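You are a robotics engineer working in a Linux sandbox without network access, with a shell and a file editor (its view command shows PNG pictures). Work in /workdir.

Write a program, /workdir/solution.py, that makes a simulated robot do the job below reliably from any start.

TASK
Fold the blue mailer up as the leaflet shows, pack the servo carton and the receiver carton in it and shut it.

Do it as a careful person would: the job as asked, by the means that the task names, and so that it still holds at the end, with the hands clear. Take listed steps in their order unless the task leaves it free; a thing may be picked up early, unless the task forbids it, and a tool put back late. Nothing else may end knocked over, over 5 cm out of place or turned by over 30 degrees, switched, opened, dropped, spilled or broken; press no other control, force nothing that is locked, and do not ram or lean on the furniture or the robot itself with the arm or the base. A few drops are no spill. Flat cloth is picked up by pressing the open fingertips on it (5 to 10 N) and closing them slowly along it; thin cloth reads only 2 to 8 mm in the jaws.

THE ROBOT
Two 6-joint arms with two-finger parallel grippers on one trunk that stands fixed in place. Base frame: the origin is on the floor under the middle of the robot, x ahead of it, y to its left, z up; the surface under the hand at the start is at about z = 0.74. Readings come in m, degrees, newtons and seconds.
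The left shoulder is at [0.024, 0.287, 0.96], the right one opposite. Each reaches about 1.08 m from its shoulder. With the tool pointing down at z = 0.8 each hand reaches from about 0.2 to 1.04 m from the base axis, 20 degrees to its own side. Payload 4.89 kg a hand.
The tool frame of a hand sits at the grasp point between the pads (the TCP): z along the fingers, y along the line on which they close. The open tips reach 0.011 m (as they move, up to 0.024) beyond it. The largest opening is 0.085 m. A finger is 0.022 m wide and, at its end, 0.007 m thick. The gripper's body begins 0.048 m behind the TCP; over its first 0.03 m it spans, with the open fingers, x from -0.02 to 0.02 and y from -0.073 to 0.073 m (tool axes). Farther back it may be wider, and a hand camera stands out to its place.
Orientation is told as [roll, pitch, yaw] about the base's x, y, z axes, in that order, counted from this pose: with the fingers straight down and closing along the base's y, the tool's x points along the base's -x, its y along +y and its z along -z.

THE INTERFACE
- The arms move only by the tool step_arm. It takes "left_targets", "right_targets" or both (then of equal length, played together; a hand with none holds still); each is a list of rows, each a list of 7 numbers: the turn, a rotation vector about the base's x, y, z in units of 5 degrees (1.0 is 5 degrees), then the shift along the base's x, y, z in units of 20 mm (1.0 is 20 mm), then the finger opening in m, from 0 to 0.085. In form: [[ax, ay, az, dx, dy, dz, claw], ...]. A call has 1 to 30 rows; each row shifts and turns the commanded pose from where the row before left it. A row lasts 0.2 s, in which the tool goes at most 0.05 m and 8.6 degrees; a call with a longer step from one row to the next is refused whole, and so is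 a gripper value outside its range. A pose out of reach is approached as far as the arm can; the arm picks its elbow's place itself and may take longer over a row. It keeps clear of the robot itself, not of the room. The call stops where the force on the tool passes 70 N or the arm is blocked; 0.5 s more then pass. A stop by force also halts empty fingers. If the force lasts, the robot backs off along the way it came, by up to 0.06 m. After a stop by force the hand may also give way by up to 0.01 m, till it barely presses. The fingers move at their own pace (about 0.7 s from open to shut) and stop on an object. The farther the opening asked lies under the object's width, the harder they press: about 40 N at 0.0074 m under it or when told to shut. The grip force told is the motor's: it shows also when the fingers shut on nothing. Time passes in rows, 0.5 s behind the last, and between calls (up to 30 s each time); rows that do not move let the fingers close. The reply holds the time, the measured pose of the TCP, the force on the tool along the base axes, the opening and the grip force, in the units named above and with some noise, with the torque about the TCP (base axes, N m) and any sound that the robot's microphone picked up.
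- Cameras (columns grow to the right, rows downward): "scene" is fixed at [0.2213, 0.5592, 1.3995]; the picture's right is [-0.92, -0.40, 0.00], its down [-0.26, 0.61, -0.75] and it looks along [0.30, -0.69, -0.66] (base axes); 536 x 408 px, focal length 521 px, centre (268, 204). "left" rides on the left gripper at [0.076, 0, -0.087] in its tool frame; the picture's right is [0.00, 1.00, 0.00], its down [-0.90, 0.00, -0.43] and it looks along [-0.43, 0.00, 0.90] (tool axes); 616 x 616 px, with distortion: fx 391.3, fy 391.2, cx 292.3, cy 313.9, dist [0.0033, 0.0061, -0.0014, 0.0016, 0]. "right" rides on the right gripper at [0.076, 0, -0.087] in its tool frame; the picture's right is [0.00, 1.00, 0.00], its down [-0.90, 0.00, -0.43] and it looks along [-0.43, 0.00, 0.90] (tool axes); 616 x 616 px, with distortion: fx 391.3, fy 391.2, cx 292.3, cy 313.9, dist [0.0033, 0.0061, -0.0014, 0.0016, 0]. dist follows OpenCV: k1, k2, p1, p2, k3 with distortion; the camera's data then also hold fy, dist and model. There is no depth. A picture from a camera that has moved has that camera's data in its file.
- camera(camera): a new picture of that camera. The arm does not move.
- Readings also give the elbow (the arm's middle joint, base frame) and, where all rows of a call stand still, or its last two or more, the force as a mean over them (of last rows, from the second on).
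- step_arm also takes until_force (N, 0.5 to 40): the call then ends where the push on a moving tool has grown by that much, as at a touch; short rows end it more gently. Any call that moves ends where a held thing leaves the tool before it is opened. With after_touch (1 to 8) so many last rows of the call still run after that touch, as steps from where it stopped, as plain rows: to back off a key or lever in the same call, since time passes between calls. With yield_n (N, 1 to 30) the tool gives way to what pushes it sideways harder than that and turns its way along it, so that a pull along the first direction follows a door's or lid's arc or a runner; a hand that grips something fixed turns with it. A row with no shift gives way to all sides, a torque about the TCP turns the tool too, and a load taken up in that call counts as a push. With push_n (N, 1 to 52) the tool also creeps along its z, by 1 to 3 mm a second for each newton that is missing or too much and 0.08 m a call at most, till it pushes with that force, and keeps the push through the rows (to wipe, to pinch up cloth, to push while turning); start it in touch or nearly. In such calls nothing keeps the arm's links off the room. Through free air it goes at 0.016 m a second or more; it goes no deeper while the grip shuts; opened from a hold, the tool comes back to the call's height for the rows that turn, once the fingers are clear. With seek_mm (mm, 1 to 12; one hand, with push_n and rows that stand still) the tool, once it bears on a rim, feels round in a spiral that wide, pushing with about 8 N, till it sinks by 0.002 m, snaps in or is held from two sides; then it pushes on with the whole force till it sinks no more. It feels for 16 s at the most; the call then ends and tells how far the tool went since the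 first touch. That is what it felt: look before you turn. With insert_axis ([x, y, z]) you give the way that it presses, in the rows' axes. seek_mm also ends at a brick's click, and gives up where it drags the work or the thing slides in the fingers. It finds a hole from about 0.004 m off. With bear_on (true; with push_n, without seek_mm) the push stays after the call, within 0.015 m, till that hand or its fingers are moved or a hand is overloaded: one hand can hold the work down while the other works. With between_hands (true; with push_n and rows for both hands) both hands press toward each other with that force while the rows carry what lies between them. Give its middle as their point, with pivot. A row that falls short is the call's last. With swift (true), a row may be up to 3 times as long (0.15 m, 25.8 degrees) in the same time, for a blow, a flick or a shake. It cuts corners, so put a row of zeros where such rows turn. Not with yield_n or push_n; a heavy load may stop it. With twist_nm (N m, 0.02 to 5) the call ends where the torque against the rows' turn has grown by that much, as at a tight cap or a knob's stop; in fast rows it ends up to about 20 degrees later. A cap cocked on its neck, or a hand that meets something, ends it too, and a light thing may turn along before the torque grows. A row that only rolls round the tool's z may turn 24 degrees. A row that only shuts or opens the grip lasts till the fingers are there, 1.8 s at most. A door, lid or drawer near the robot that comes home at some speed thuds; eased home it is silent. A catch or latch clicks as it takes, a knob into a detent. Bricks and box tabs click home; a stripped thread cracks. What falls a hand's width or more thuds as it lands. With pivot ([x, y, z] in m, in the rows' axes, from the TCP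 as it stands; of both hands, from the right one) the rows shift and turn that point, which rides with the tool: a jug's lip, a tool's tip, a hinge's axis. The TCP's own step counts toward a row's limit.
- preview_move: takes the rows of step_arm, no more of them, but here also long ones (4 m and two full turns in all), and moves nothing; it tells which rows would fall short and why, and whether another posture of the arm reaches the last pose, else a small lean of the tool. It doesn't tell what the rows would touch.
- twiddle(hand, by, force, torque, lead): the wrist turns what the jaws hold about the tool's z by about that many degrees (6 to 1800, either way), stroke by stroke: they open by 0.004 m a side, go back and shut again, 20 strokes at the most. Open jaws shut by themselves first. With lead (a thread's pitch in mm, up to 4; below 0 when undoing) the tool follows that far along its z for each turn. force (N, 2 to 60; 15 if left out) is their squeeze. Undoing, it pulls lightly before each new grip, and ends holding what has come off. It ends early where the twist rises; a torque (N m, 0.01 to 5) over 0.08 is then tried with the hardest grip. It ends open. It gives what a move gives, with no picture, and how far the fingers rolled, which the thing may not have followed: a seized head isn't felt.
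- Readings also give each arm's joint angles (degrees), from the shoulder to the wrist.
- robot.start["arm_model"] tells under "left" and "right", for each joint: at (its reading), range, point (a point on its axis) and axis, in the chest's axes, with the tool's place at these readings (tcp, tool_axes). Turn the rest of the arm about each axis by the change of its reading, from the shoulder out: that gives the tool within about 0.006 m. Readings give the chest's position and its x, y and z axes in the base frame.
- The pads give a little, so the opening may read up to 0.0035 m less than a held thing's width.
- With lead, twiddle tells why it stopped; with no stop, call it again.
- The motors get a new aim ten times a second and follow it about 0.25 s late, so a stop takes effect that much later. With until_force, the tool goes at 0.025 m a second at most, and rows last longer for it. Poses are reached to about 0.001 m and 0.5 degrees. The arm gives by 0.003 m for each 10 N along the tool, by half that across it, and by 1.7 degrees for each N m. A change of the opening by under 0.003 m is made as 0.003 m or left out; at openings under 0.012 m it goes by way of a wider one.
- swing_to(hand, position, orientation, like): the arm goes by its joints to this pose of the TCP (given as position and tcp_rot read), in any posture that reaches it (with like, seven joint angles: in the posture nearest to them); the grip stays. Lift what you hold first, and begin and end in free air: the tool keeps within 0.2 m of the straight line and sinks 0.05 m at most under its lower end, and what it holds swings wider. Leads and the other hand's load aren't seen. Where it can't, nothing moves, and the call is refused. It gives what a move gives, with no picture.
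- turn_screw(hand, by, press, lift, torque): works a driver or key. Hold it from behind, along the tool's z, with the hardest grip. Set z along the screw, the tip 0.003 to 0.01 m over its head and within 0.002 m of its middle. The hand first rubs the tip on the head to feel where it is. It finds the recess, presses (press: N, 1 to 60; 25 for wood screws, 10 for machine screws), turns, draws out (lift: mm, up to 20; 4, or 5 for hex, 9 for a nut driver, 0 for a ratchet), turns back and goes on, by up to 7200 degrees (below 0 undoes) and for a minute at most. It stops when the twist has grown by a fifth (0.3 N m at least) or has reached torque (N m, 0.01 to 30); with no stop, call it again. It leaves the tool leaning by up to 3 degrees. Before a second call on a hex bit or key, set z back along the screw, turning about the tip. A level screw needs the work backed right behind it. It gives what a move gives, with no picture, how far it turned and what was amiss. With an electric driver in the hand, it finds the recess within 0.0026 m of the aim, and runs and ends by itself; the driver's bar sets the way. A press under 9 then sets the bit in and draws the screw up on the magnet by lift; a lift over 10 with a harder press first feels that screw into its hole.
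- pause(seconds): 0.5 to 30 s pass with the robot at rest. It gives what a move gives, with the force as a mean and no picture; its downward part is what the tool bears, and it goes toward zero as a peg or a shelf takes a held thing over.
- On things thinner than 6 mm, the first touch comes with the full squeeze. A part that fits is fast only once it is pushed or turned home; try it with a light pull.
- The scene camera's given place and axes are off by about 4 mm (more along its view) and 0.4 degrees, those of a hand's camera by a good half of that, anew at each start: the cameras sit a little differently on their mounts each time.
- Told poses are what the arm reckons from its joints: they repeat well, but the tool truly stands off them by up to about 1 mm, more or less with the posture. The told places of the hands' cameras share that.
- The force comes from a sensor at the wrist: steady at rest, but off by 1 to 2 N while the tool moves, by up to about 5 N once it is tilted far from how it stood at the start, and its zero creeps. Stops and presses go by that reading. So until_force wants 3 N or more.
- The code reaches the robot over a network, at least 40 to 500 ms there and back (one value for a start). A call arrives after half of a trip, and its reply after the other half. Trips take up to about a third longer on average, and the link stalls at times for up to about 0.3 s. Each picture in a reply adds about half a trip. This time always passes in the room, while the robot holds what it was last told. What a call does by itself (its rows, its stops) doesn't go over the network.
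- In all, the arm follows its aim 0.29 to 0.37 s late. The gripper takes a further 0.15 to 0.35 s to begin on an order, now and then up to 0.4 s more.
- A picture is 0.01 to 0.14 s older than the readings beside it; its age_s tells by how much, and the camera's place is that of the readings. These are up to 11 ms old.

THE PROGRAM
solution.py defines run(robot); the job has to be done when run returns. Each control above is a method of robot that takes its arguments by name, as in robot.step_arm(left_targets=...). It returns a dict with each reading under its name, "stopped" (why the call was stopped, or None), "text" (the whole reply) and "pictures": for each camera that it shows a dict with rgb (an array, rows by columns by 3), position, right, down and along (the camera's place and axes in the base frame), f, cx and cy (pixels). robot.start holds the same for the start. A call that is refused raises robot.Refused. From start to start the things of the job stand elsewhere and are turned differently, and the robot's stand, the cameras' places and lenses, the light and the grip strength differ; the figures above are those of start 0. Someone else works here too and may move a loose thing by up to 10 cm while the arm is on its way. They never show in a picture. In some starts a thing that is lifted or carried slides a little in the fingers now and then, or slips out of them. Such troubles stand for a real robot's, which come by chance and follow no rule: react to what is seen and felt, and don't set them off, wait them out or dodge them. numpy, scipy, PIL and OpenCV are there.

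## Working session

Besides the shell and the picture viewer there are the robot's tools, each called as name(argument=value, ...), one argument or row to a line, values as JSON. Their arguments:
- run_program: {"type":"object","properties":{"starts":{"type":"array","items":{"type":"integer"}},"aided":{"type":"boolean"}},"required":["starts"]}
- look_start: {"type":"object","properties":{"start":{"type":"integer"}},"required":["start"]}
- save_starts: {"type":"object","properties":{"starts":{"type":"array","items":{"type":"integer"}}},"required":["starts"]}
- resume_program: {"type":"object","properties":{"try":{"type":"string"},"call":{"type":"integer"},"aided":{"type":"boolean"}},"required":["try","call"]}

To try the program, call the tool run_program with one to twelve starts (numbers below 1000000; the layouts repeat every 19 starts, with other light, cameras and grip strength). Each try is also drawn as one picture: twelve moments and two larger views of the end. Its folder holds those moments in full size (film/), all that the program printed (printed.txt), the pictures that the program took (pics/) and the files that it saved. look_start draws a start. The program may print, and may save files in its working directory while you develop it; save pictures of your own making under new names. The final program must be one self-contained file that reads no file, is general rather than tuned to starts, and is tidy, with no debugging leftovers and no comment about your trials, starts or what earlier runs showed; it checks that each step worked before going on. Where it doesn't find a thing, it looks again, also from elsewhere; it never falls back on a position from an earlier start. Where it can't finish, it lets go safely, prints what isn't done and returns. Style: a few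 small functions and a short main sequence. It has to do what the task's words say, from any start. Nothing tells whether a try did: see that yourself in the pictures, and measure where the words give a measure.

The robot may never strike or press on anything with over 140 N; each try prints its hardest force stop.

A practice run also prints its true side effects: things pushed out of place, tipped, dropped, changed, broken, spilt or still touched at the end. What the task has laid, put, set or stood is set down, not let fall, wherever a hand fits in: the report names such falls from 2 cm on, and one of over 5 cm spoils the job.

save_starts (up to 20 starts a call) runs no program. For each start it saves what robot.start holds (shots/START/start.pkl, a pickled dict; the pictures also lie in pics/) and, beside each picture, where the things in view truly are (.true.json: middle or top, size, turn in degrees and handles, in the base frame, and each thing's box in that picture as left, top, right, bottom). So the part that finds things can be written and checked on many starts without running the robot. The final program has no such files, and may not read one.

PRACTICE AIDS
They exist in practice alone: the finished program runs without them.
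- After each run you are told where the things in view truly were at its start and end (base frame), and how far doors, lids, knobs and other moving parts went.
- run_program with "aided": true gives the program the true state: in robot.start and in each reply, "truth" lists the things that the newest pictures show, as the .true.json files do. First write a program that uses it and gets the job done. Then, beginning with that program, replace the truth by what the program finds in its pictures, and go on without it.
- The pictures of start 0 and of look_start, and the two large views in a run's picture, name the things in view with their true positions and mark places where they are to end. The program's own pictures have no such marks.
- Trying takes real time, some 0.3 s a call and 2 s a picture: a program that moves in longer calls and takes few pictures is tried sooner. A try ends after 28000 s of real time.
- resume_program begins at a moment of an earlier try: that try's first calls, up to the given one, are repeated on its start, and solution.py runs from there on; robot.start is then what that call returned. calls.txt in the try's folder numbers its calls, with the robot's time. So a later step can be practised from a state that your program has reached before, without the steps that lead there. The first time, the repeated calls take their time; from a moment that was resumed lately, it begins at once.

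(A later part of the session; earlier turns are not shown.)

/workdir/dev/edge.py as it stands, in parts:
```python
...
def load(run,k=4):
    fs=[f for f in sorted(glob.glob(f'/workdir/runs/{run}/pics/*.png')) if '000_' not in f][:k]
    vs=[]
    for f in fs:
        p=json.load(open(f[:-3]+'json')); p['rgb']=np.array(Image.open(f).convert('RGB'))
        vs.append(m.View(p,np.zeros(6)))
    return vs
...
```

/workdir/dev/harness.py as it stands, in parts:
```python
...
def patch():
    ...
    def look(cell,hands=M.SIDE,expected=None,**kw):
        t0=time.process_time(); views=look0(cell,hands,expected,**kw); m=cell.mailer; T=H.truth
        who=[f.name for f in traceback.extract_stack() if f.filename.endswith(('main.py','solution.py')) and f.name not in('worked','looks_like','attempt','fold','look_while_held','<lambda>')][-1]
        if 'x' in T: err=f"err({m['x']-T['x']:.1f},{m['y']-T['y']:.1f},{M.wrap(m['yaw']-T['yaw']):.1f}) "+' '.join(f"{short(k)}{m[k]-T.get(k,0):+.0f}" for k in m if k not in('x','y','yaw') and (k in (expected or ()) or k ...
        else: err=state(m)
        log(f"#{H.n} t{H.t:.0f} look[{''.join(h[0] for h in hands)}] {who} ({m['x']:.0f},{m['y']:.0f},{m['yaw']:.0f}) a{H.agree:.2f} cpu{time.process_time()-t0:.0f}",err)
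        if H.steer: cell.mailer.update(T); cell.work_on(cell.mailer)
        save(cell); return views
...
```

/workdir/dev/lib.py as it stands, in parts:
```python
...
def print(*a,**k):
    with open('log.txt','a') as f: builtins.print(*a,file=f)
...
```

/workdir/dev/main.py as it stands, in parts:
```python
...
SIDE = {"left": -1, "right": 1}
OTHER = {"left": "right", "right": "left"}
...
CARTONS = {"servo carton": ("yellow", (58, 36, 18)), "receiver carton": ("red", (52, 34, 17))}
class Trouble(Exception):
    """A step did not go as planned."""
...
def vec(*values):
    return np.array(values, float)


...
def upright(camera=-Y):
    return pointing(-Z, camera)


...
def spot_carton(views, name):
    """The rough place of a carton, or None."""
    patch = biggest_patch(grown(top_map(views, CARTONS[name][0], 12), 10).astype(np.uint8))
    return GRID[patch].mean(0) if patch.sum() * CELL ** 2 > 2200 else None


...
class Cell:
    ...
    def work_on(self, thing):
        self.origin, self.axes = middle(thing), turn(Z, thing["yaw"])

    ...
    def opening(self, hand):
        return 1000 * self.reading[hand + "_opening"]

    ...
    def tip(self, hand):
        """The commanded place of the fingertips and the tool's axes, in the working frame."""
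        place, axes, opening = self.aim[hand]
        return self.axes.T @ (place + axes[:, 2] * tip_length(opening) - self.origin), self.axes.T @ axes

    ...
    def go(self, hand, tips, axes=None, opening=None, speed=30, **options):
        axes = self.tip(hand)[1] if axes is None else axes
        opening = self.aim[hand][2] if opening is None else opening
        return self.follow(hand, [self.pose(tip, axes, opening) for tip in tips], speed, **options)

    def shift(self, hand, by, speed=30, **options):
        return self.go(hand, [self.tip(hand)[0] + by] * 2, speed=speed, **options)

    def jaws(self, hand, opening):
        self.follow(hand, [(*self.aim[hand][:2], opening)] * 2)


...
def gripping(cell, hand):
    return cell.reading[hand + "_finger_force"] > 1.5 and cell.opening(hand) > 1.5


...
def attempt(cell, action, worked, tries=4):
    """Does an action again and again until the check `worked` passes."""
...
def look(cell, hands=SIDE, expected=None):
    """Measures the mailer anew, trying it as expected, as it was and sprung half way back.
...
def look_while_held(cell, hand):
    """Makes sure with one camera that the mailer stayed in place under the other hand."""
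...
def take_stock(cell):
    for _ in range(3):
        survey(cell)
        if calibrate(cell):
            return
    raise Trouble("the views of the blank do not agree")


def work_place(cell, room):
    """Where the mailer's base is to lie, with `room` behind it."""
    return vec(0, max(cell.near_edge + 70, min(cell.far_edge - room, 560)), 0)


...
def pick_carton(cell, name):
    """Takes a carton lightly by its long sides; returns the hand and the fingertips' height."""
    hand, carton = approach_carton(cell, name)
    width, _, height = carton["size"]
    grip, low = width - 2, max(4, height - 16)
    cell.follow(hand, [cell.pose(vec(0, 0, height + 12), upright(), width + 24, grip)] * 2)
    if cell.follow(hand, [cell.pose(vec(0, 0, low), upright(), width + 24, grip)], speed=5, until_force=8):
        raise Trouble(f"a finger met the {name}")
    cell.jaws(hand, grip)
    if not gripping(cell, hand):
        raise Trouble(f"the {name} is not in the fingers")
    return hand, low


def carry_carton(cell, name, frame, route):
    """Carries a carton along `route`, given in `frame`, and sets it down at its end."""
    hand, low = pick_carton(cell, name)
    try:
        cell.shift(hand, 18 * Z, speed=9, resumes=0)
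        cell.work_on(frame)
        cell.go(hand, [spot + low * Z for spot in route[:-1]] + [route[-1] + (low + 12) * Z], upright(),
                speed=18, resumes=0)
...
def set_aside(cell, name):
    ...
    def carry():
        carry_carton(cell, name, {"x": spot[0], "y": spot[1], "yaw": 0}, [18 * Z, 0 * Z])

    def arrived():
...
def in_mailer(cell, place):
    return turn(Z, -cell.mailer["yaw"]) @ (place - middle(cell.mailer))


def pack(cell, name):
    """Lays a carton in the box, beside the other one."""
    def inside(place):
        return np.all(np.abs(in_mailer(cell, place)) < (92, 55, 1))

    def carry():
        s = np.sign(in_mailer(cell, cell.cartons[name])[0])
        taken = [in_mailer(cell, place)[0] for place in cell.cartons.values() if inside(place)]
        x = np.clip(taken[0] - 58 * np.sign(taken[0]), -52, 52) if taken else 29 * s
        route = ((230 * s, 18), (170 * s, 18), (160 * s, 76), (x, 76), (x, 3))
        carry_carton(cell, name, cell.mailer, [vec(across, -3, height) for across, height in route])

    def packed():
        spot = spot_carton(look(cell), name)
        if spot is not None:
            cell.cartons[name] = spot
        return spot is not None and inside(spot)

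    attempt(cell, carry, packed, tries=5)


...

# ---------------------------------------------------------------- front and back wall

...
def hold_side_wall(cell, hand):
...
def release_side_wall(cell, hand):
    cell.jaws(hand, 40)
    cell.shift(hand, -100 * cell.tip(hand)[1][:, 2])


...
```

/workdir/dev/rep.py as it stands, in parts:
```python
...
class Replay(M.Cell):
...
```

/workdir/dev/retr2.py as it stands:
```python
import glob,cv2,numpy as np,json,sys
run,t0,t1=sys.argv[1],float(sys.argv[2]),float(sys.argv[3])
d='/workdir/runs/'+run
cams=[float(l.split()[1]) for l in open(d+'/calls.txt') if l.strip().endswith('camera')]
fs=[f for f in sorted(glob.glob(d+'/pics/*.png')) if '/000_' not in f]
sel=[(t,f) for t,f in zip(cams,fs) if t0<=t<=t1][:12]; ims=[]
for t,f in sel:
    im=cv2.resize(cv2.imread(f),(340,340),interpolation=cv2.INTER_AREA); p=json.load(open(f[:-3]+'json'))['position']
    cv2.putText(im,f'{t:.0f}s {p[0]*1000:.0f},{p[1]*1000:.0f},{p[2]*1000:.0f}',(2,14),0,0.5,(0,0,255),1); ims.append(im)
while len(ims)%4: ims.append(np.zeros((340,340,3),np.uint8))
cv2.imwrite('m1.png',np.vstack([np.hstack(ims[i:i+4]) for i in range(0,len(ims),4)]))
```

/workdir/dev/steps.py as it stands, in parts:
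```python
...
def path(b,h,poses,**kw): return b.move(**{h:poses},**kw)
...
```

View /workdir/dev/m1.png

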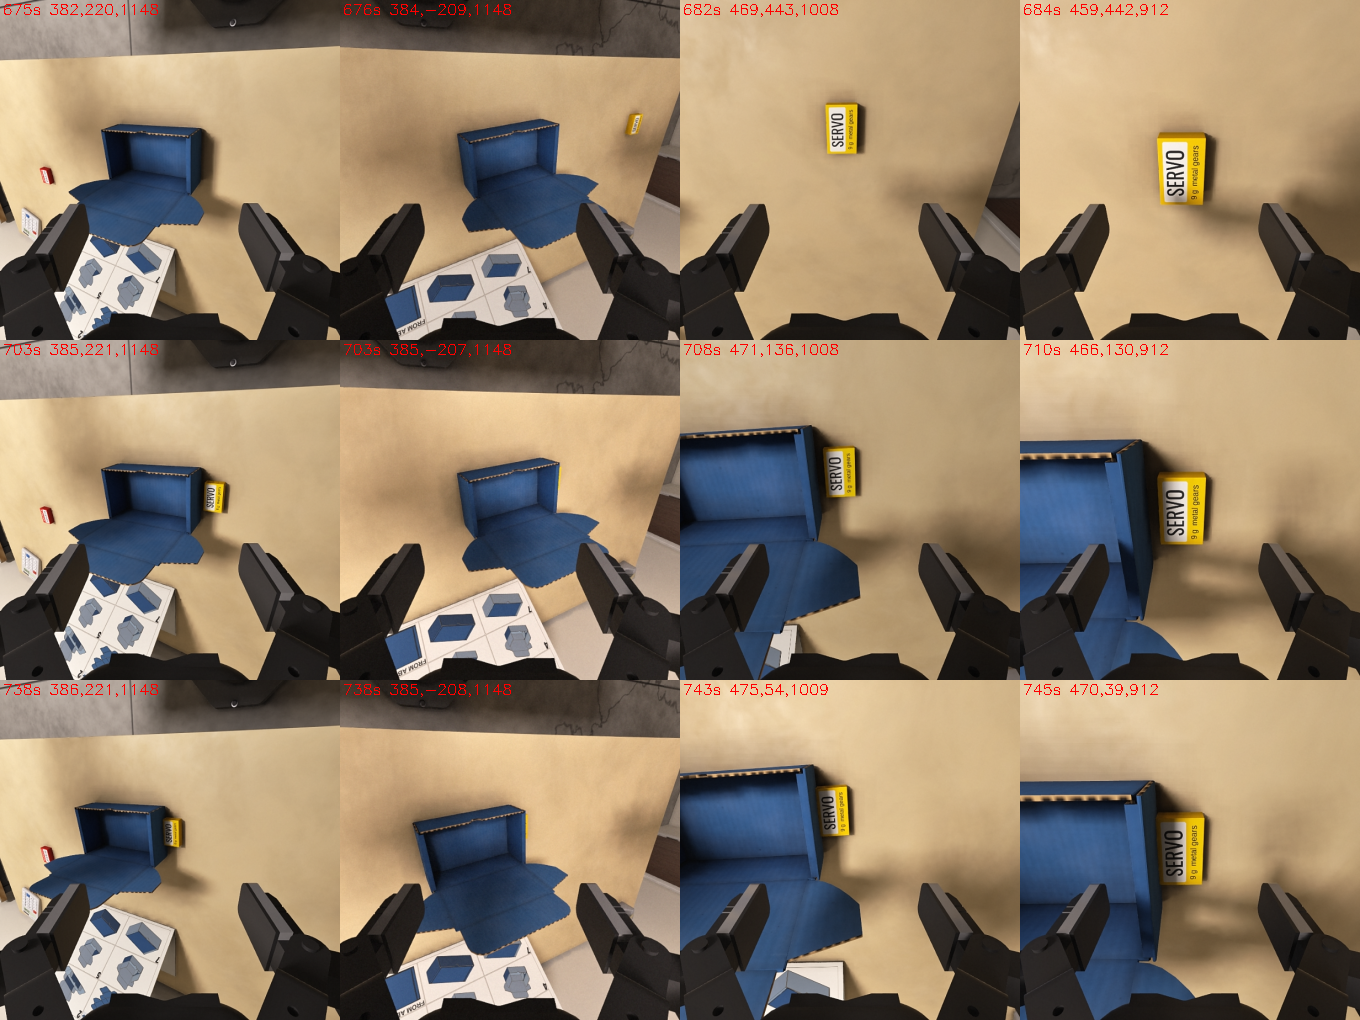

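```bash
cd /workdir/dev; cp main.py main_v065.py; python - <<'E'
s=open('main.py').read()
def rep(a,b):
    global s
    assert s.count(a)==1,a
    s=s.replace(a,b)
rep('''    """Takes a carton lightly by its long sides; returns the hand and the fingertips' height."""''',
    '''    """Takes a carton lightly by its long sides; returns the hand that has it."""''')
rep('''    if not gripping(cell, hand):
        raise Trouble(f"the {name} is not in the fingers")
    return hand, low


def carry_carton(cell, name, frame, route):
    """Carries a carton along `route`, given in `frame`, and sets it down at its end."""
    hand, low = pick_carton(cell, name)
    try:
        cell.shift(hand, 18 * Z, speed=9, resumes=0)
        cell.work_on(frame)
''','''    if not gripping(cell, hand) or cell.opening(hand) > width + 5:
        raise Trouble(f"the fingers have not closed on the {name}")
    return hand


def carry_carton(cell, hand, name, route):
    """Lifts the held carton, carries it along `route` and sets it down at its end."""
    low = cell.tip(hand)[0][2]
    try:
        cell.shift(hand, 18 * Z, speed=9, resumes=0)
''')
rep('''        carry_carton(cell, name, {"x": spot[0], "y": spot[1], "yaw": 0}, [18 * Z, 0 * Z])
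''','''        hand = pick_carton(cell, name)
        cell.work_on({"x": spot[0], "y": spot[1], "yaw": 0})
        carry_carton(cell, hand, name, [18 * Z, 0 * Z])
''')
a=s.index('def pack(cell, name):'); b=s.index('# ---------------------------------------------------------------- front and back wall')
s=s[:a]+'''def draw_box_away(cell, name):
    """Slides the box away from a carton that lies too close to it for the fingers."""
    across, along, _ = in_mailer(cell, cell.cartons[name])
    if abs(across) < 180 and abs(along) < 135:
        hand = "left" if across > 0 else "right"
        hold_side_wall(cell, hand)
        cell.shift(hand, SIDE[hand] * (200 - abs(across)) * X, speed=10)
        release_side_wall(cell, hand)
        look(cell)


def pack(cell, name, taken):
    """Lays a carton in the box, beside the one at x = `taken`, if any; returns its own x."""
    def carry():
        draw_box_away(cell, name)
        hand = pick_carton(cell, name)
        look_while_held(cell, OTHER[hand])
        s = SIDE[hand]
        x = 29 * s if taken is None else np.clip(taken - np.copysign(58, taken), -52, 52)
        route = ((230 * s, 18), (170 * s, 18), (160 * s, 76), (x, 76), (x, 3))
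        carry_carton(cell, hand, name, [vec(across, -3, height) for across, height in route])

    def packed():
        spot = spot_carton(look(cell), name)
        if spot is not None:
            cell.cartons[name] = spot
        return spot is not None and np.all(np.abs(in_mailer(cell, spot)) < (92, 55, 1))

    attempt(cell, carry, packed, tries=5)
    return in_mailer(cell, cell.cartons[name])[0]


def pack_cartons(cell):
    taken = None
    for name in CARTONS:
        taken = pack(cell, name, taken)


'''+s[b:]
open('main.py','w').write(s)
E
diff main_v065.py main.py | head -120; cp main.py ../solution.py; python -c "import main"; grep -l "mailer has moved\|in the way of the holding" ../runs/*/printed.txt ../runs/*/log.txt 2>/dev/null
```

```text
651c651
<     """Takes a carton lightly by its long sides; returns the hand and the fingertips' height."""
---
>     """Takes a carton lightly by its long sides; returns the hand that has it."""
659,661c659,661
<     if not gripping(cell, hand):
<         raise Trouble(f"the {name} is not in the fingers")
<     return hand, low
---
>     if not gripping(cell, hand) or cell.opening(hand) > width + 5:
>         raise Trouble(f"the fingers have not closed on the {name}")
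>     return hand
664,666c664,666
< def carry_carton(cell, name, frame, route):
<     """Carries a carton along `route`, given in `frame`, and sets it down at its end."""
<     hand, low = pick_carton(cell, name)
---
> def carry_carton(cell, hand, name, route):
>     """Lifts the held carton, carries it along `route` and sets it down at its end."""
>     low = cell.tip(hand)[0][2]
669d668
<         cell.work_on(frame)
696c695,697
<         carry_carton(cell, name, {"x": spot[0], "y": spot[1], "yaw": 0}, [18 * Z, 0 * Z])
---
>         hand = pick_carton(cell, name)
>         cell.work_on({"x": spot[0], "y": spot[1], "yaw": 0})
>         carry_carton(cell, hand, name, [18 * Z, 0 * Z])
716,719c717,725
< def pack(cell, name):
<     """Lays a carton in the box, beside the other one."""
<     def inside(place):
<         return np.all(np.abs(in_mailer(cell, place)) < (92, 55, 1))
---
> def draw_box_away(cell, name):
>     """Slides the box away from a carton that lies too close to it for the fingers."""
>     across, along, _ = in_mailer(cell, cell.cartons[name])
>     if abs(across) < 180 and abs(along) < 135:
>         hand = "left" if across > 0 else "right"
>         hold_side_wall(cell, hand)
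>         cell.shift(hand, SIDE[hand] * (200 - abs(across)) * X, speed=10)
>         release_side_wall(cell, hand)
>         look(cell)
720a727,729
> 
> def pack(cell, name, taken):
>     """Lays a carton in the box, beside the one at x = `taken`, if any; returns its own x."""
722,724c731,735
<         s = np.sign(in_mailer(cell, cell.cartons[name])[0])
<         taken = [in_mailer(cell, place)[0] for place in cell.cartons.values() if inside(place)]
<         x = np.clip(taken[0] - 58 * np.sign(taken[0]), -52, 52) if taken else 29 * s
---
>         draw_box_away(cell, name)
>         hand = pick_carton(cell, name)
>         look_while_held(cell, OTHER[hand])
>         s = SIDE[hand]
>         x = 29 * s if taken is None else np.clip(taken - np.copysign(58, taken), -52, 52)
726c737
<         carry_carton(cell, name, cell.mailer, [vec(across, -3, height) for across, height in route])
---
>         carry_carton(cell, hand, name, [vec(across, -3, height) for across, height in route])
732c743
<         return spot is not None and inside(spot)
---
>         return spot is not None and np.all(np.abs(in_mailer(cell, spot)) < (92, 55, 1))
734a746
>     return in_mailer(cell, cell.cartons[name])[0]
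737a750
>     taken = None
739c752
<         pack(cell, name)
---
>         taken = pack(cell, name, taken)
../runs/050_start6/log.txt
../runs/056_start12/log.txt
```

```bash
cd /workdir/runs; for r in 050_start6 056_start12; do echo $r; grep -B4 -A3 "mailer has moved\|in the way of the holding" $r/log.txt | cut -c1-220; done
```

```text
050_start6
#159 t348 look[l] hold_base (-4,430,2) a0.99 cpu0 err(0.0,-0.9,-0.8) front+11 back+1 | back=91 front=86
   #165 both_ears>fold_ear ["left hand out of reach, approached as far as the arm can: row 9 (row 9: the arm would meet the robot's body; short by 0.02 m and 0.0 degrees)"]
!! #165 Trouble a pose is out of reach in move
#171 t381 look[lr] fold_ears (-4,430,3) a0.99 cpu1 err(0.1,-1.2,0.1) front+13 back-1 Lbe+1 Lfe+21 | back=84 Lbe=87 Lfe=-21 front=85
!! #173 Trouble something is in the way of the holding hand in hold_down
#179 t399 look[lr] fold_ears (-4,430,3) a0.99 cpu1 err(-0.0,-0.9,0.2) front+6 back-1 Lbe+1 Lfe+21 | back=84 Lbe=87 Lfe=-21 front=85
#186 t414 look[l] hold_base (-5,429,2) a0.99 cpu0 err(-0.6,-2.0,-0.7) front+22 back-0 | back=84 front=85
   #192 both_ears>fold_ear ["left hand out of reach, approached as far as the arm can: row 8 (row 8: the arm would meet the robot's body; short by 0.025 m and 0.0 degrees)"]
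!! #192 Trouble a pose is out of reach in move
#198 t446 look[lr] fold_ears (-4,430,3) a0.99 cpu1 err(-0.2,-0.7,0.2) front+7 back-1 Lbe+3 Lfe+21 | back=82 Lbe=87 Lfe=-21 front=85
!! #200 Trouble something is in the way of the holding hand in hold_down
#206 t464 look[lr] fold_ears (-4,430,3) a0.99 cpu1 err(-0.0,-0.7,0.2) front+7 back-1 Lbe+1 Lfe+21 | back=82 Lbe=87 Lfe=-21 front=85
!! #206 Trouble something is in the way of the holding hand in attempt
EXC Trouble(Trouble('something is in the way of the holding hand')) [('fold_ears', 903), ('fold', 534), ('attempt', 479)]
056_start12
 #121 hold_down l(-14.6,5.2,5.5) F(0.8,-3.3,31.0) o0.0 g24 back=37 front=45
 #122 press l(-14.5,5.2,5.5) F(0.8,-6.5,46.6) o0.0 g24 back=37 front=45
 #124 mailer_views [l F(0.7,-5.6,46.5)] r(170.0,-90.0,320.8) F(-0.1,0.7,-0.2) o85.3 g0 back=37 front=45
#126 t253 look[r] grab_front_wall (5,491,0) a0.97 cpu0 err(2.5,-20.0,5.6) front+39 back-20 | back=37 front=45
!! #126 Trouble the mailer has moved in look_while_held
#132 t263 look[lr] raise_walls (3,511,-6) a0.99 cpu1 err(0.4,-0.8,-0.1) front+1 back+3 | back=37 front=45
#139 t277 look[r] hold_side_flap (4,511,-6) a0.99 cpu0 err(1.2,-0.8,-0.1) front+1 back+3 | back=37 front=45
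#152 t324 look[lr] raise_walls (2,511,-6) a0.99 cpu1 err(-0.2,0.0,-0.1) front+0 back+1 | back=93 front=45
```

run_program(
  starts=[76008],
)

```text
start 76008: the program ran to its end; ended at 962 s after 437 calls; force stops 0; side effects: none; picture: runs/066_start76008/film.png
truly, at the start (base frame, m): blue mailer middle [0.493, -0.086, 0.741], turned -86.0 degrees; servo carton middle [0.538, 0.316, 0.749], turned -128.0 degrees; blue mailer inside top [0.497, -0.086, 0.743], turned -86.0 degrees; receiver carton middle [0.676, -0.319, 0.748], turned 12.0 degrees; blue mailer left lid wing middle [0.66, 0.036, 0.741], turned to 0.0 degrees (shut 90.0, open 0.0); blue mailer left back ear middle [0.571, 0.04, 0.741], turned to 0.0 degrees (shut 90.0, open 0.0); blue mailer left inner wall middle [0.479, 0.113, 0.741], turned to 0.0 degrees (shut 90.0, open 0.0); blue mailer left wall top middle [0.482, 0.079, 0.741], turned to 0.0 degrees (shut 90.0, open 0.0); blue mailer left outer wall middle [0.484, 0.044, 0.741], turned to -0.0 degrees (shut 90.0, open 0.0); blue mailer right inner wall middle [0.507, -0.284, 0.741], turned to 0.0 degrees (shut 90.0, open 0.0); blue mailer right wall top middle [0.505, -0.25, 0.741], turned to 0.0 degrees (shut 90.0, open 0.0); blue mailer right back ear middle [0.588, -0.199, 0.741], turned to 0.0 degrees (shut 90.0, open 0.0); blue mailer right lid wing middle [0.675, -0.184, 0.741], turned to 0.0 degrees (shut 90.0, open 0.0); blue mailer tuck flap middle [0.75, -0.068, 0.741], turned to -0.0 degrees (shut 90.0, open 0.0); blue mailer lid middle [0.667, -0.074, 0.741], turned to -0.0 degrees (shut 90.0, open 0.0); blue mailer right outer wall middle [0.502, -0.216, 0.741], turned to -0.0 degrees (shut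 90.0, open 0.0)
truly, at the end (base frame, m): blue mailer middle [0.551, 0.007, 0.741], turned -87.0 degrees; blue mailer left wall top middle [0.546, 0.102, 0.805], turned to 90.1 degrees (shut 90.0, open 0.0); blue mailer right wall top middle [0.556, -0.088, 0.804], turned to 92.2 degrees (shut 90.0, open 0.0); blue mailer left outer wall middle [0.546, 0.105, 0.773], turned to 89.6 degrees (shut 90.0, open 0.0); blue mailer right outer wall middle [0.556, -0.091, 0.773], turned to 89.6 degrees (shut 90.0, open 0.0); blue mailer left lid wing middle [0.548, 0.093, 0.779], turned to 93.1 degrees (shut 90.0, open 0.0); blue mailer right lid wing middle [0.556, -0.079, 0.779], turned to 91.8 degrees (shut 90.0, open 0.0); blue mailer right inner wall middle [0.555, -0.084, 0.773], turned to 87.1 degrees (shut 90.0, open 0.0); blue mailer lid middle [0.551, 0.007, 0.802], turned to 91.2 degrees (shut 90.0, open 0.0); blue mailer front wall middle [0.494, 0.004, 0.773], turned to 89.2 degrees (shut 90.0, open 0.0); blue mailer tuck flap middle [0.497, 0.004, 0.772], turned to 88.4 degrees (shut 90.0, open 0.0); blue mailer back wall middle [0.607, 0.01, 0.773], turned to 91.2 degrees (shut 90.0, open 0.0); leaflet middle [0.923, -0.154, 0.873], turned -88.0 degrees
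truly, parts that move: blue mailer left lid wing turns from 90 (shut) to 0 (open) degrees: 0 at the start, 0 to 159.6 on the way, 93.1 at the end; blue mailer left back ear turns from 90 (shut) to 0 (open) degrees: 0 at the start, -59.9 to 149.3 on the way, 89.5 at the end; blue mailer left inner wall turns from 90 (shut) to 0 (open) degrees: 0 at the start, 0 to 109.5 on the way, 89.3 at the end; blue mailer left wall top turns from 90 (shut) to 0 (open) degrees: 0 at the start, 0 to 94.6 on the way, 90.1 at the end; blue mailer left outer wall turns from 90 (shut) to 0 (open) degrees: -0 at the start, -0.2 to 90.4 on the way, 89.6 at the end; blue mailer right inner wall turns from 90 (shut) to 0 (open) degrees: 0 at the start, 0 to 108.8 on the way, 87.1 at the end; blue mailer right wall top turns from 90 (shut) to 0 (open) degrees: 0 at the start, -0.1 to 99.6 on the way, 92.2 at the end; blue mailer right back ear turns from 90 (shut) to 0 (open) degrees: 0 at the start, -59.9 to 148.7 on the way, 89.5 at the end
A step failed at 97 s: the fingers have not closed on the receiver carton.
The mailer is folded, packed and shut.
```

```bash
cd /workdir/dev; python retr2.py 066_start76008 70 130; sed -n 28,75p ../runs/066_start76008/calls.txt | tr '\n' ';'; echo; echo; sed -n 28,75p ../runs/065_start76008/calls.txt | tr '\n' ';'
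```

```text
28 58.7 s step_arm;29 60.1 s step_arm;30 62.6 s step_arm;31 64.9 s step_arm;32 66.2 s step_arm;33 68.4 s step_arm;34 70.1 s step_arm;35 70.2 s camera;36 72.5 s step_arm;37 72.5 s camera;38 75.6 s step_arm;39 78.3 s step_arm;40 78.4 s camera;41 80.7 s step_arm;42 80.8 s camera;43 82.5 s step_arm;44 84.2 s step_arm;45 86.0 s step_arm;46 88.7 s step_arm;47 91.5 s step_arm;48 91.6 s camera;49 93.9 s step_arm;50 94.0 s camera;51 97.1 s step_arm;52 100.2 s step_arm;53 100.4 s camera;54 102.7 s step_arm;55 102.8 s camera;56 104.9 s step_arm;57 106.6 s step_arm;58 108.4 s step_arm;59 109.7 s step_arm;60 111.6 s step_arm;61 114.1 s step_arm;62 115.7 s step_arm;63 117.8 s step_arm;64 119.8 s step_arm;65 119.9 s camera;66 122.2 s step_arm;67 122.3 s camera;68 125.2 s step_arm;69 126.3 s step_arm;70 128.7 s step_arm;71 128.7 s camera;72 128.9 s camera;73 130.9 s step_arm;74 133.8 s step_arm;75 137.5 s step_arm;

28 59.4 s step_arm;29 60.7 s step_arm;30 63.3 s step_arm;31 65.5 s step_arm;32 67.1 s step_arm;33 69.2 s step_arm;34 71.0 s step_arm;35 71.1 s camera;36 73.3 s step_arm;37 73.4 s camera;38 76.4 s step_arm;39 79.1 s step_arm;40 79.2 s camera;41 81.6 s step_arm;42 81.7 s camera;43 83.4 s step_arm;44 85.1 s step_arm;45 86.7 s step_arm;46 88.0 s step_arm;47 90.1 s step_arm;48 92.4 s step_arm;49 93.9 s step_arm;50 96.0 s step_arm;51 97.8 s step_arm;52 97.9 s camera;53 100.2 s step_arm;54 100.2 s camera;55 103.2 s step_arm;56 104.3 s step_arm;57 106.7 s step_arm;58 106.8 s camera;59 106.9 s camera;60 108.9 s step_arm;61 111.8 s step_arm;62 115.6 s step_arm;63 117.3 s step_arm;64 118.5 s step_arm;65 120.6 s step_arm;66 122.9 s step_arm;67 123.0 s camera;68 124.7 s step_arm;69 128.2 s step_arm;70 130.2 s step_arm;71 131.5 s step_arm;72 132.7 s step_arm;73 133.8 s step_arm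;74 135.2 s step_arm;75 136.3 s step_arm;
```

View /workdir/dev/m1.png

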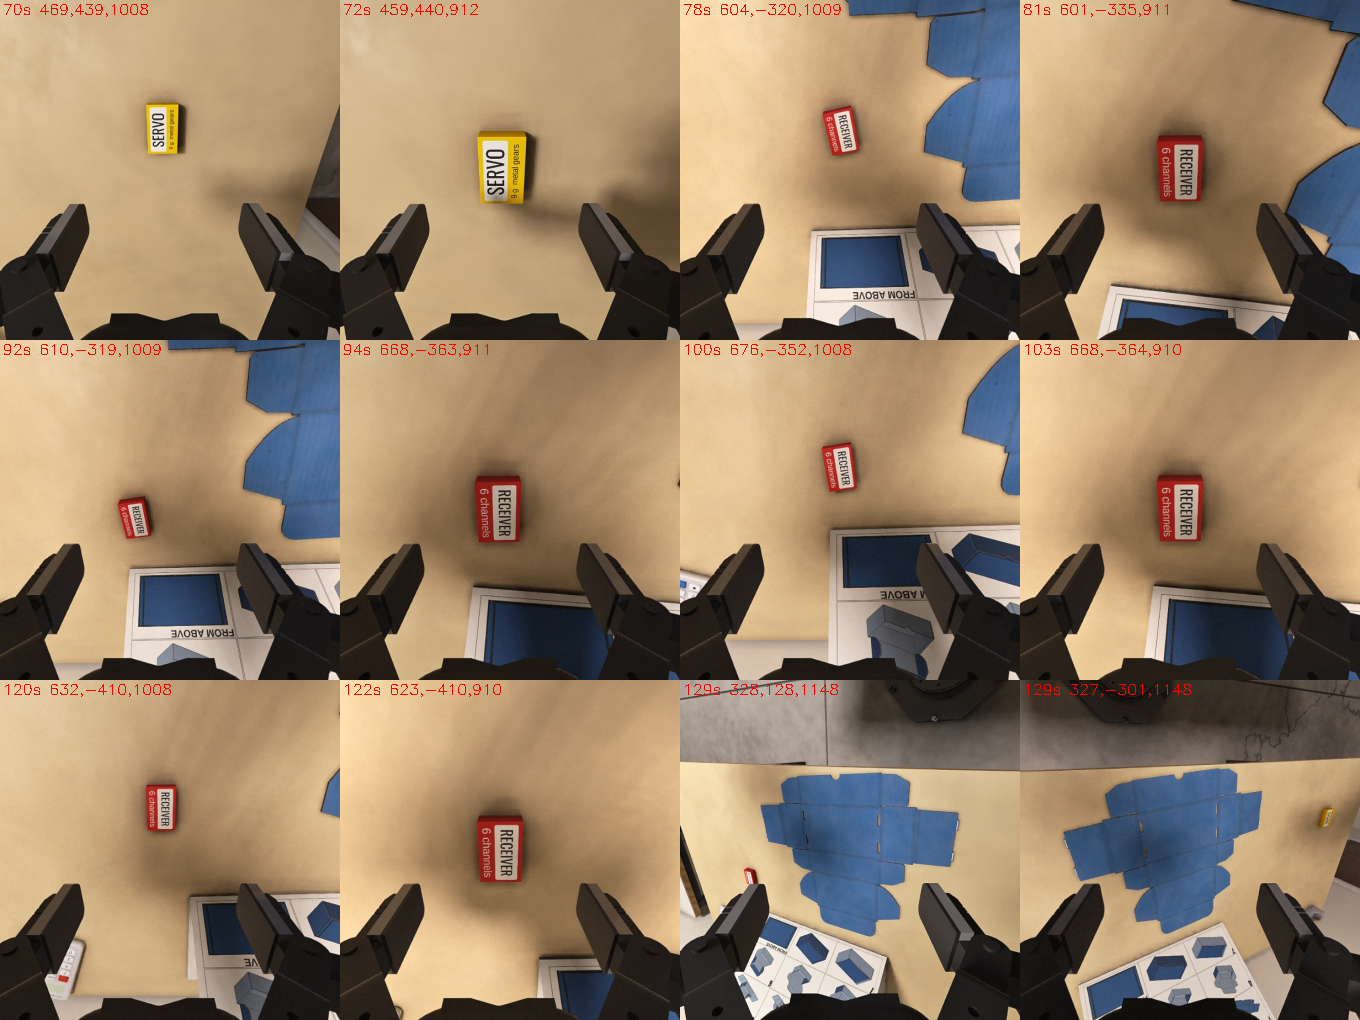

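```bash
cd /workdir/dev; cat > mkstate.py <<'E'
from rep import *
import pickle
c=Replay('065_start76008'); take_stock(c)
print(c.mount_error,c.near_edge,c.far_edge,c.cartons)
m={'x':0,'y':work_place(c,285)[1],'yaw':0,'front':87,'back':91,'left side':90,'right side':90}
m.update({f'{s} {e} ear':88 for s in SIDE for e in('front','back')})
st=dict(mount_error=c.mount_error,near_edge=c.near_edge,far_edge=c.far_edge,free_table=c.free_table,mailer=m,
        cartons={'servo carton':vec(-130,550,0),'receiver carton':vec(410,700,0)})
pickle.dump(st,open('state76008.pkl','wb'))
E
python mkstate.py
cat > ../solution.py <<'E'
import sys; sys.path.insert(0,'/workdir/dev')
import pickle,harness,main as M
def setup(cell):
    cell.__dict__.update(pickle.load(open('/workdir/dev/state76008.pkl','rb')))
    cell.work_on(cell.mailer)
    cell.cartons['servo carton']=M.spot_carton(M.look(cell),'servo carton')
def run(robot):
    harness.run(robot,verbose=('draw_box_away',),steps=[setup,'pack_cartons','fold_lid_flaps','shut'])
E
```

```text
{'left': array([ 0.55,  2.33,  2.66,  1.96, -2.98,  0.52]), 'right': array([ 1.28,  3.84,  4.93,  2.22,  0.42, -0.84])} 360.0 825.0 {'servo carton': array([-319.34,  535.6 ,    0.  ]), 'receiver carton': array([320.03, 671.15,   0.  ])}
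```

resume_program(
  try="065_start76008",
  call=320,
  aided=true,
)

```text
start 76008: the program ran to its end; ended at 1020 s after 158 calls; force stops 0; side effects: none; picture: runs/067_start76008/film.png
truly, at the start (base frame, m): blue mailer middle [0.493, -0.086, 0.741], turned -86.0 degrees; servo carton middle [0.538, 0.316, 0.749], turned -128.0 degrees; blue mailer inside top [0.497, -0.086, 0.743], turned -86.0 degrees; receiver carton middle [0.676, -0.319, 0.748], turned 12.0 degrees; blue mailer left lid wing middle [0.66, 0.036, 0.741], turned to 0.0 degrees (shut 90.0, open 0.0); blue mailer left back ear middle [0.571, 0.04, 0.741], turned to 0.0 degrees (shut 90.0, open 0.0); blue mailer left inner wall middle [0.479, 0.113, 0.741], turned to 0.0 degrees (shut 90.0, open 0.0); blue mailer left wall top middle [0.482, 0.079, 0.741], turned to 0.0 degrees (shut 90.0, open 0.0); blue mailer left outer wall middle [0.484, 0.044, 0.741], turned to -0.0 degrees (shut 90.0, open 0.0); blue mailer right inner wall middle [0.507, -0.284, 0.741], turned to 0.0 degrees (shut 90.0, open 0.0); blue mailer right wall top middle [0.505, -0.25, 0.741], turned to 0.0 degrees (shut 90.0, open 0.0); blue mailer right back ear middle [0.588, -0.199, 0.741], turned to 0.0 degrees (shut 90.0, open 0.0); blue mailer right lid wing middle [0.675, -0.184, 0.741], turned to 0.0 degrees (shut 90.0, open 0.0); blue mailer tuck flap middle [0.75, -0.068, 0.741], turned to -0.0 degrees (shut 90.0, open 0.0); blue mailer lid middle [0.667, -0.074, 0.741], turned to -0.0 degrees (shut 90.0, open 0.0); blue mailer right outer wall middle [0.502, -0.216, 0.741], turned to -0.0 degrees (shut 90.0, open 0.0)
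truly, at the end (base frame, m): blue mailer middle [0.555, -0.059, 0.741], turned -85.0 degrees; blue mailer right wall top middle [0.563, -0.154, 0.804], turned to 91.1 degrees (shut 90.0, open 0.0); blue mailer left wall top middle [0.547, 0.036, 0.805], turned to 90.4 degrees (shut 90.0, open 0.0); blue mailer right outer wall middle [0.563, -0.157, 0.773], turned to 89.6 degrees (shut 90.0, open 0.0); blue mailer left outer wall middle [0.546, 0.039, 0.773], turned to 89.6 degrees (shut 90.0, open 0.0); blue mailer right lid wing middle [0.563, -0.144, 0.779], turned to 92.8 degrees (shut 90.0, open 0.0); blue mailer right inner wall middle [0.562, -0.15, 0.773], turned to 88.2 degrees (shut 90.0, open 0.0); blue mailer left lid wing middle [0.548, 0.027, 0.779], turned to 92.5 degrees (shut 90.0, open 0.0); blue mailer lid middle [0.555, -0.059, 0.802], turned to 91.2 degrees (shut 90.0, open 0.0); blue mailer front wall middle [0.498, -0.064, 0.773], turned to 89.2 degrees (shut 90.0, open 0.0); blue mailer tuck flap middle [0.501, -0.063, 0.772], turned to 88.4 degrees (shut 90.0, open 0.0); blue mailer back wall middle [0.61, -0.054, 0.773], turned to 91.2 degrees (shut 90.0, open 0.0); leaflet middle [0.923, -0.154, 0.873], turned -88.0 degrees
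truly, parts that move: blue mailer left lid wing turns from 90 (shut) to 0 (open) degrees: 0 at the start, 0 to 160.9 on the way, 92.5 at the end; blue mailer left back ear turns from 90 (shut) to 0 (open) degrees: 0 at the start, -61.5 to 146.9 on the way, 89.5 at the end; blue mailer left inner wall turns from 90 (shut) to 0 (open) degrees: 0 at the start, 0 to 109.6 on the way, 89 at the end; blue mailer left wall top turns from 90 (shut) to 0 (open) degrees: 0 at the start, 0 to 96.1 on the way, 90.4 at the end; blue mailer left outer wall turns from 90 (shut) to 0 (open) degrees: -0 at the start, -0.2 to 90.4 on the way, 89.6 at the end; blue mailer right inner wall turns from 90 (shut) to 0 (open) degrees: 0 at the start, -0.1 to 110.2 on the way, 88.2 at the end; blue mailer right wall top turns from 90 (shut) to 0 (open) degrees: 0 at the start, -0.1 to 99.6 on the way, 91.1 at the end; blue mailer right back ear turns from 90 (shut) to 0 (open) degrees: 0 at the start, -61.5 to 150.6 on the way, 89.5 at the end
A step failed at 762 s: stopped in row 5 (left hand): the held thing left the tool; the commanded pose is now the measured one.
```

```bash
cd /workdir; cut -c1-230 runs/067_start76008/log.txt; cp dev/main.py solution.py
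```

```text
#5 t711 look[lr] setup (-7,551,3) a0.99 cpu0 err(-2.4,0.1,0.1) front+87 back+89 | 
== #5 t711 real4 done 
 #6 hold_side_wall r(94.7,-16.6,43.4) F(-0.4,-0.1,1.0) o40.4 g0 Rt=94 Lt=93 Rs=90 Rfe=90 Ri=86 Li=86 Rbe=90 front=89 back=89
 #7 hold_side_wall r(94.9,-15.5,41.6) F(-0.6,-0.1,1.0) o9.6 g23 Rt=94 Lt=93 Rs=90 Rfe=90 Ri=87 Li=86 Rbe=90 front=89 back=89
 #8 hold_side_wall r(94.8,-15.3,41.6) F(-0.6,-1.1,7.6) o9.6 g23 Rt=94 Lt=93 Rs=90 Rfe=90 Ri=87 Li=86 Rbe=90 front=89 back=89
 #10 mailer_views l(-174.3,-79.7,320.5) F(-0.6,-1.6,-0.7) o85.2 g0 [r F(-1.0,-0.6,8.4)] Rt=94 Lt=93 Rs=90 Rfe=90 Ri=87 Li=86 Rbe=90 front=89 back=89
#12 t722 look[l] hold_side_wall (-7,549,4) a0.97 cpu0 err(0.8,-1.3,0.9) front-2 back-4 | front=89 back=89
 #13 draw_box_away r(164.6,-14.8,41.4) F(-2.6,1.4,5.4) o9.6 g23 Rt=94 Lt=93 Rs=90 Rfe=90 Ri=87 Li=86 Rbe=90 front=89 back=89
 #14 release_side_wall r(165.6,-15.4,40.1) F(-0.9,-0.3,1.1) o39.6 g0 Rt=92 Lt=93 Rs=90 Rfe=90 Ri=87 Li=86 Rbe=90 front=89 back=89
 #15 release_side_wall r(165.9,-66.1,126.2) F(-0.9,0.6,0.7) o39.6 g0 Rt=92 Lt=93 Rs=90 Rfe=90 Ri=87 Lfe=90 Rbe=90 front=89 back=89
 #17 mailer_views l(-174.6,-81.0,319.9) F(-1.3,-1.6,-0.9) o85.2 g0 r(164.8,-99.2,320.4) F(-0.3,0.3,1.4) o85.2 g0 Rt=92 Lt=93 Rs=90 Rfe=90 Ri=87 Lfe=90 Rbe=90 front=89
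#20 t735 look[lr] draw_box_away (61,555,4) a0.99 cpu0 err(-1.2,0.9,0.8) front-2 back+0 | front=89 back=89
#22 servo carton (36, 58, 18) a0.97 cpu0 err(-1.5,0.1,1) true(-133.0,541.0,9.0,2.0,0.0)
#24 servo carton (36, 58, 18) a0.97 cpu0 err(-1.3,0.2,1) true(-133.0,541.0,9.0,2.0,0.0)
#31 t751 look[r] carry (61,555,4) a0.99 cpu0 err(-1.1,0.7,0.5) front-2 back+1 | front=89 back=89
   #33 carry>carry_carton ['stopped in row 5 (left hand): the held thing left the tool; the commanded pose is now the measured one']
!! #33 Trouble stopped in row 5 (left hand): the held thing left the tool; the commanded pose is now the measured one in move
#39 t762 look[lr] packed (60,555,4) a0.99 cpu0 err(-1.6,0.6,-0.1) front-2 back-0 | front=89 back=89
#41 servo carton (36, 58, 18) a0.96 cpu0 err(-1.2,0.7,0) true(-158.0,535.0,9.0,3.0,0.0)
#43 servo carton (36, 58, 18) a0.97 cpu0 err(-1.1,0.5,0) true(-158.0,535.0,9.0,3.0,0.0)
#50 t777 look[r] carry (61,555,4) a0.99 cpu0 err(-1.0,0.8,0.5) front-2 back+1 | front=89 back=89
#60 t796 look[lr] packed (61,554,4) a0.97 cpu0 err(-1.3,0.5,-0.2) front-2 back-0 | front=89 back=89
#62 receiver carton (34, 52, 17) a0.97 cpu0 err(-0.7,0.6,1) true(410.0,699.0,8.0,0.0,0.0)
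#64 receiver carton (34, 52, 17) a0.98 cpu0 err(-0.8,0.5,1) true(410.0,699.0,8.0,0.0,0.0)
#71 t812 look[l] carry (63,554,4) a0.96 cpu0 err(1.0,-0.0,0.3) front-2 back-3 | front=89 back=89
#81 t834 look[lr] packed (61,554,4) a0.97 cpu0 err(-1.4,0.4,-0.2) front-2 back-0 | front=89 back=89
== #81 t834 real77 done pack_cartons
#88 t845 look[r] hold_side_wall (59,555,4) a0.98 cpu0 err(-0.8,0.3,0.2) front-2 back+1 | front=89 back=89
#102 t881 look[lr] fold_lid_flaps (59,556,4) a0.98 cpu1 err(-1.2,0.5,0.2) front-2 back+0 tuck-3 | tuck=51 front=90 back=89
#109 t893 look[l] hold_side_wall (57,555,4) a0.97 cpu0 err(-0.7,0.7,0.2) front-2 back-0 | front=90 back=89
#121 t925 look[lr] fold_lid_flaps (58,555,4) a0.97 cpu1 err(-1.3,0.2,0.4) front-3 back-0 Lw-1 | Lw=93 front=90 back=89
#128 t936 look[r] hold_side_wall (57,556,5) a0.97 cpu0 err(-1.0,0.7,0.2) front-3 back+0 | front=90 back=89
 ~#138 right aim off (0.8,1.5,-0.0) 0.3
#140 t969 look[lr] fold_lid_flaps (57,557,5) a0.97 cpu1 err(-0.8,0.8,-0.1) front-3 back+0 Rw+1 | Rw=93 front=90 back=89
== #140 t969 real194 done fold_lid_flaps
#158 t1020 look[lr] shut (58,555,5) a0.99 cpu1 err(-1.4,0.1,0.1) front-2 back+1 tuck+2 lid-0 | tuck=88 lid=91 front=89 back=91
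== #158 t1020 real224 done shut
END Lw=92 Rw=93 Rt=91 Lt=90 Rs=90 Rfe=90 Ls=90 Ri=88 Lfe=90 Li=89 Lbe=90 Rbe=90 tuck=88 lid=91 front=89 back=91
```

```bash
cd /workdir/dev; cat > droptest.py <<'E'
"""dev only: lets a carton go at chosen places over the wall, to practise the recovery"""
import pickle,harness,main as M
from main import *
def make(drops,steps=('pack_cartons','fold_lid_flaps','shut'),verbose=()):
    drops={k:list(v) for k,v in drops.items()}
    carry0=M.carry_carton
    def carry(cell,hand,name,route):
        if not drops.get(name): return carry0(cell,hand,name,route)
        x=drops[name].pop(0)*SIDE[hand]; low=cell.tip(hand)[0][2]
        cell.shift(hand,18*Z,speed=9)
        cell.go(hand,[p+low*Z for p in route[:3]]+[vec(x,-3,76+low)],upright(),speed=18)
        cell.jaws(hand,50); cell.cartons[name]=cell.aim[hand][0]*vec(1,1,0)
        raise Trouble(f'test release at {x}')
    M.carry_carton=carry
    def setup(cell):
        cell.__dict__.update(pickle.load(open('/workdir/dev/state76008.pkl','rb')))
        cell.cartons['servo carton']=vec(-440,540,0)
        cell.work_on(cell.mailer); M.look(cell)
    def report(cell):
        for n,t in harness.H.cartons.items(): harness.log('   true',n,harness.fm(in_mailer(cell,vec(*t[:3]))),harness.fm(t[3:]))
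    seq=[setup]
    for s in steps: seq+=[s,report]
    return lambda robot: harness.run(robot,verbose=verbose,steps=seq)
E
cat > ../solution.py <<'E'
import sys; sys.path.insert(0,'/workdir/dev')
import droptest
run=droptest.make({'servo carton':[104,86],'receiver carton':[72]},verbose=('close_lid',))
E
```

```text
(no output)
```

resume_program(
  try="065_start76008",
  call=305,
  aided=true,
)

```text
start 76008: the program ran to its end; ended at 685 s after 5 calls; force stops 0; side effects: none; picture: runs/068_start76008/film.png
truly, at the start (base frame, m): blue mailer middle [0.493, -0.086, 0.741], turned -86.0 degrees; servo carton middle [0.538, 0.316, 0.749], turned -128.0 degrees; blue mailer inside top [0.497, -0.086, 0.743], turned -86.0 degrees; receiver carton middle [0.676, -0.319, 0.748], turned 12.0 degrees; blue mailer left lid wing middle [0.66, 0.036, 0.741], turned to 0.0 degrees (shut 90.0, open 0.0); blue mailer left back ear middle [0.571, 0.04, 0.741], turned to 0.0 degrees (shut 90.0, open 0.0); blue mailer left inner wall middle [0.479, 0.113, 0.741], turned to 0.0 degrees (shut 90.0, open 0.0); blue mailer left wall top middle [0.482, 0.079, 0.741], turned to 0.0 degrees (shut 90.0, open 0.0); blue mailer left outer wall middle [0.484, 0.044, 0.741], turned to -0.0 degrees (shut 90.0, open 0.0); blue mailer right inner wall middle [0.507, -0.284, 0.741], turned to 0.0 degrees (shut 90.0, open 0.0); blue mailer right wall top middle [0.505, -0.25, 0.741], turned to 0.0 degrees (shut 90.0, open 0.0); blue mailer right back ear middle [0.588, -0.199, 0.741], turned to 0.0 degrees (shut 90.0, open 0.0); blue mailer right lid wing middle [0.675, -0.184, 0.741], turned to 0.0 degrees (shut 90.0, open 0.0); blue mailer tuck flap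 middle [0.75, -0.068, 0.741], turned to -0.0 degrees (shut 90.0, open 0.0); blue mailer lid middle [0.667, -0.074, 0.741], turned to -0.0 degrees (shut 90.0, open 0.0); blue mailer right outer wall middle [0.502, -0.216, 0.741], turned to -0.0 degrees (shut 90.0, open 0.0)
truly, at the end (base frame, m): blue mailer middle [0.551, 0.005, 0.741], turned -87.0 degrees; servo carton middle [0.534, 0.441, 0.749], turned -180.0 degrees; blue mailer inside top [0.555, 0.006, 0.743], turned -87.0 degrees; receiver carton middle [0.699, -0.41, 0.748], turned 0.0 degrees; blue mailer left lid wing middle [0.602, 0.119, 0.86], turned to 0.8 degrees (shut 90.0, open 0.0); blue mailer right lid wing middle [0.614, -0.102, 0.86], turned to 0.1 degrees (shut 90.0, open 0.0); blue mailer left wall top middle [0.546, 0.1, 0.804], turned to 92.9 degrees (shut 90.0, open 0.0); blue mailer right wall top middle [0.556, -0.09, 0.804], turned to 93.5 degrees (shut 90.0, open 0.0); blue mailer left outer wall middle [0.545, 0.104, 0.773], turned to 89.6 degrees (shut 90.0, open 0.0); blue mailer left inner wall middle [0.546, 0.097, 0.773], turned to 86.5 degrees (shut 90.0, open 0.0); blue mailer right outer wall middle [0.556, -0.093, 0.773], turned to 89.6 degrees (shut 90.0, open 0.0); blue mailer right inner wall middle [0.556, -0.086, 0.773], turned to 85.9 degrees (shut 90.0, open 0.0); blue mailer tuck flap middle [0.608, 0.008, 0.942], turned to 0.8 degrees (shut 90.0, open 0.0); blue mailer lid middle [0.608, 0.008, 0.859], turned to 0.6 degrees (shut 90.0, open 0.0); blue mailer front wall middle [0.494, 0.002, 0.773], turned to 89.4 degrees (shut 90.0, open 0.0); blue mailer back wall middle [0.608, 0.008, 0.773], turned to 89.3 degrees (shut 90.0, open 0.0)
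truly, parts that move: blue mailer left lid wing turns from 90 (shut) to 0 (open) degrees: 0 at the start, 0 to 1.1 on the way, 0.8 at the end; blue mailer left back ear turns from 90 (shut) to 0 (open) degrees: 0 at the start, -61.5 to 146.9 on the way, 89.5 at the end; blue mailer left inner wall turns from 90 (shut) to 0 (open) degrees: 0 at the start, 0 to 109.6 on the way, 86.5 at the end; blue mailer left wall top turns from 90 (shut) to 0 (open) degrees: 0 at the start, 0 to 96.1 on the way, 92.9 at the end; blue mailer left outer wall turns from 90 (shut) to 0 (open) degrees: -0 at the start, -0.2 to 90.4 on the way, 89.6 at the end; blue mailer right inner wall turns from 90 (shut) to 0 (open) degrees: 0 at the start, -0.1 to 110.2 on the way, 85.9 at the end; blue mailer right wall top turns from 90 (shut) to 0 (open) degrees: 0 at the start, -0.1 to 99.6 on the way, 93.5 at the end; blue mailer right back ear turns from 90 (shut) to 0 (open) degrees: 0 at the start, -61.5 to 150.6 on the way, 89.5 at the end
```

```bash
cd /workdir; cp dev/main.py solution.py; cut -c1-200 runs/068_start76008/log.txt | grep -v "hold_side_wall\|fold_lid_flaps ("
```

```text
EXC IndexError('list index out of range') [('setup', 18), ('look', 67)]
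```

```bash
cd /workdir/dev; sed -i "s/f.filename.endswith(('main.py','solution.py'))/f.filename.endswith(('main.py','solution.py','droptest.py'))/" harness.py
cat > ../solution.py <<'E'
import sys; sys.path.insert(0,'/workdir/dev')
import droptest
run=droptest.make({'servo carton':[104,86],'receiver carton':[72]},verbose=('close_lid',))
E
```

```text
(no output)
```

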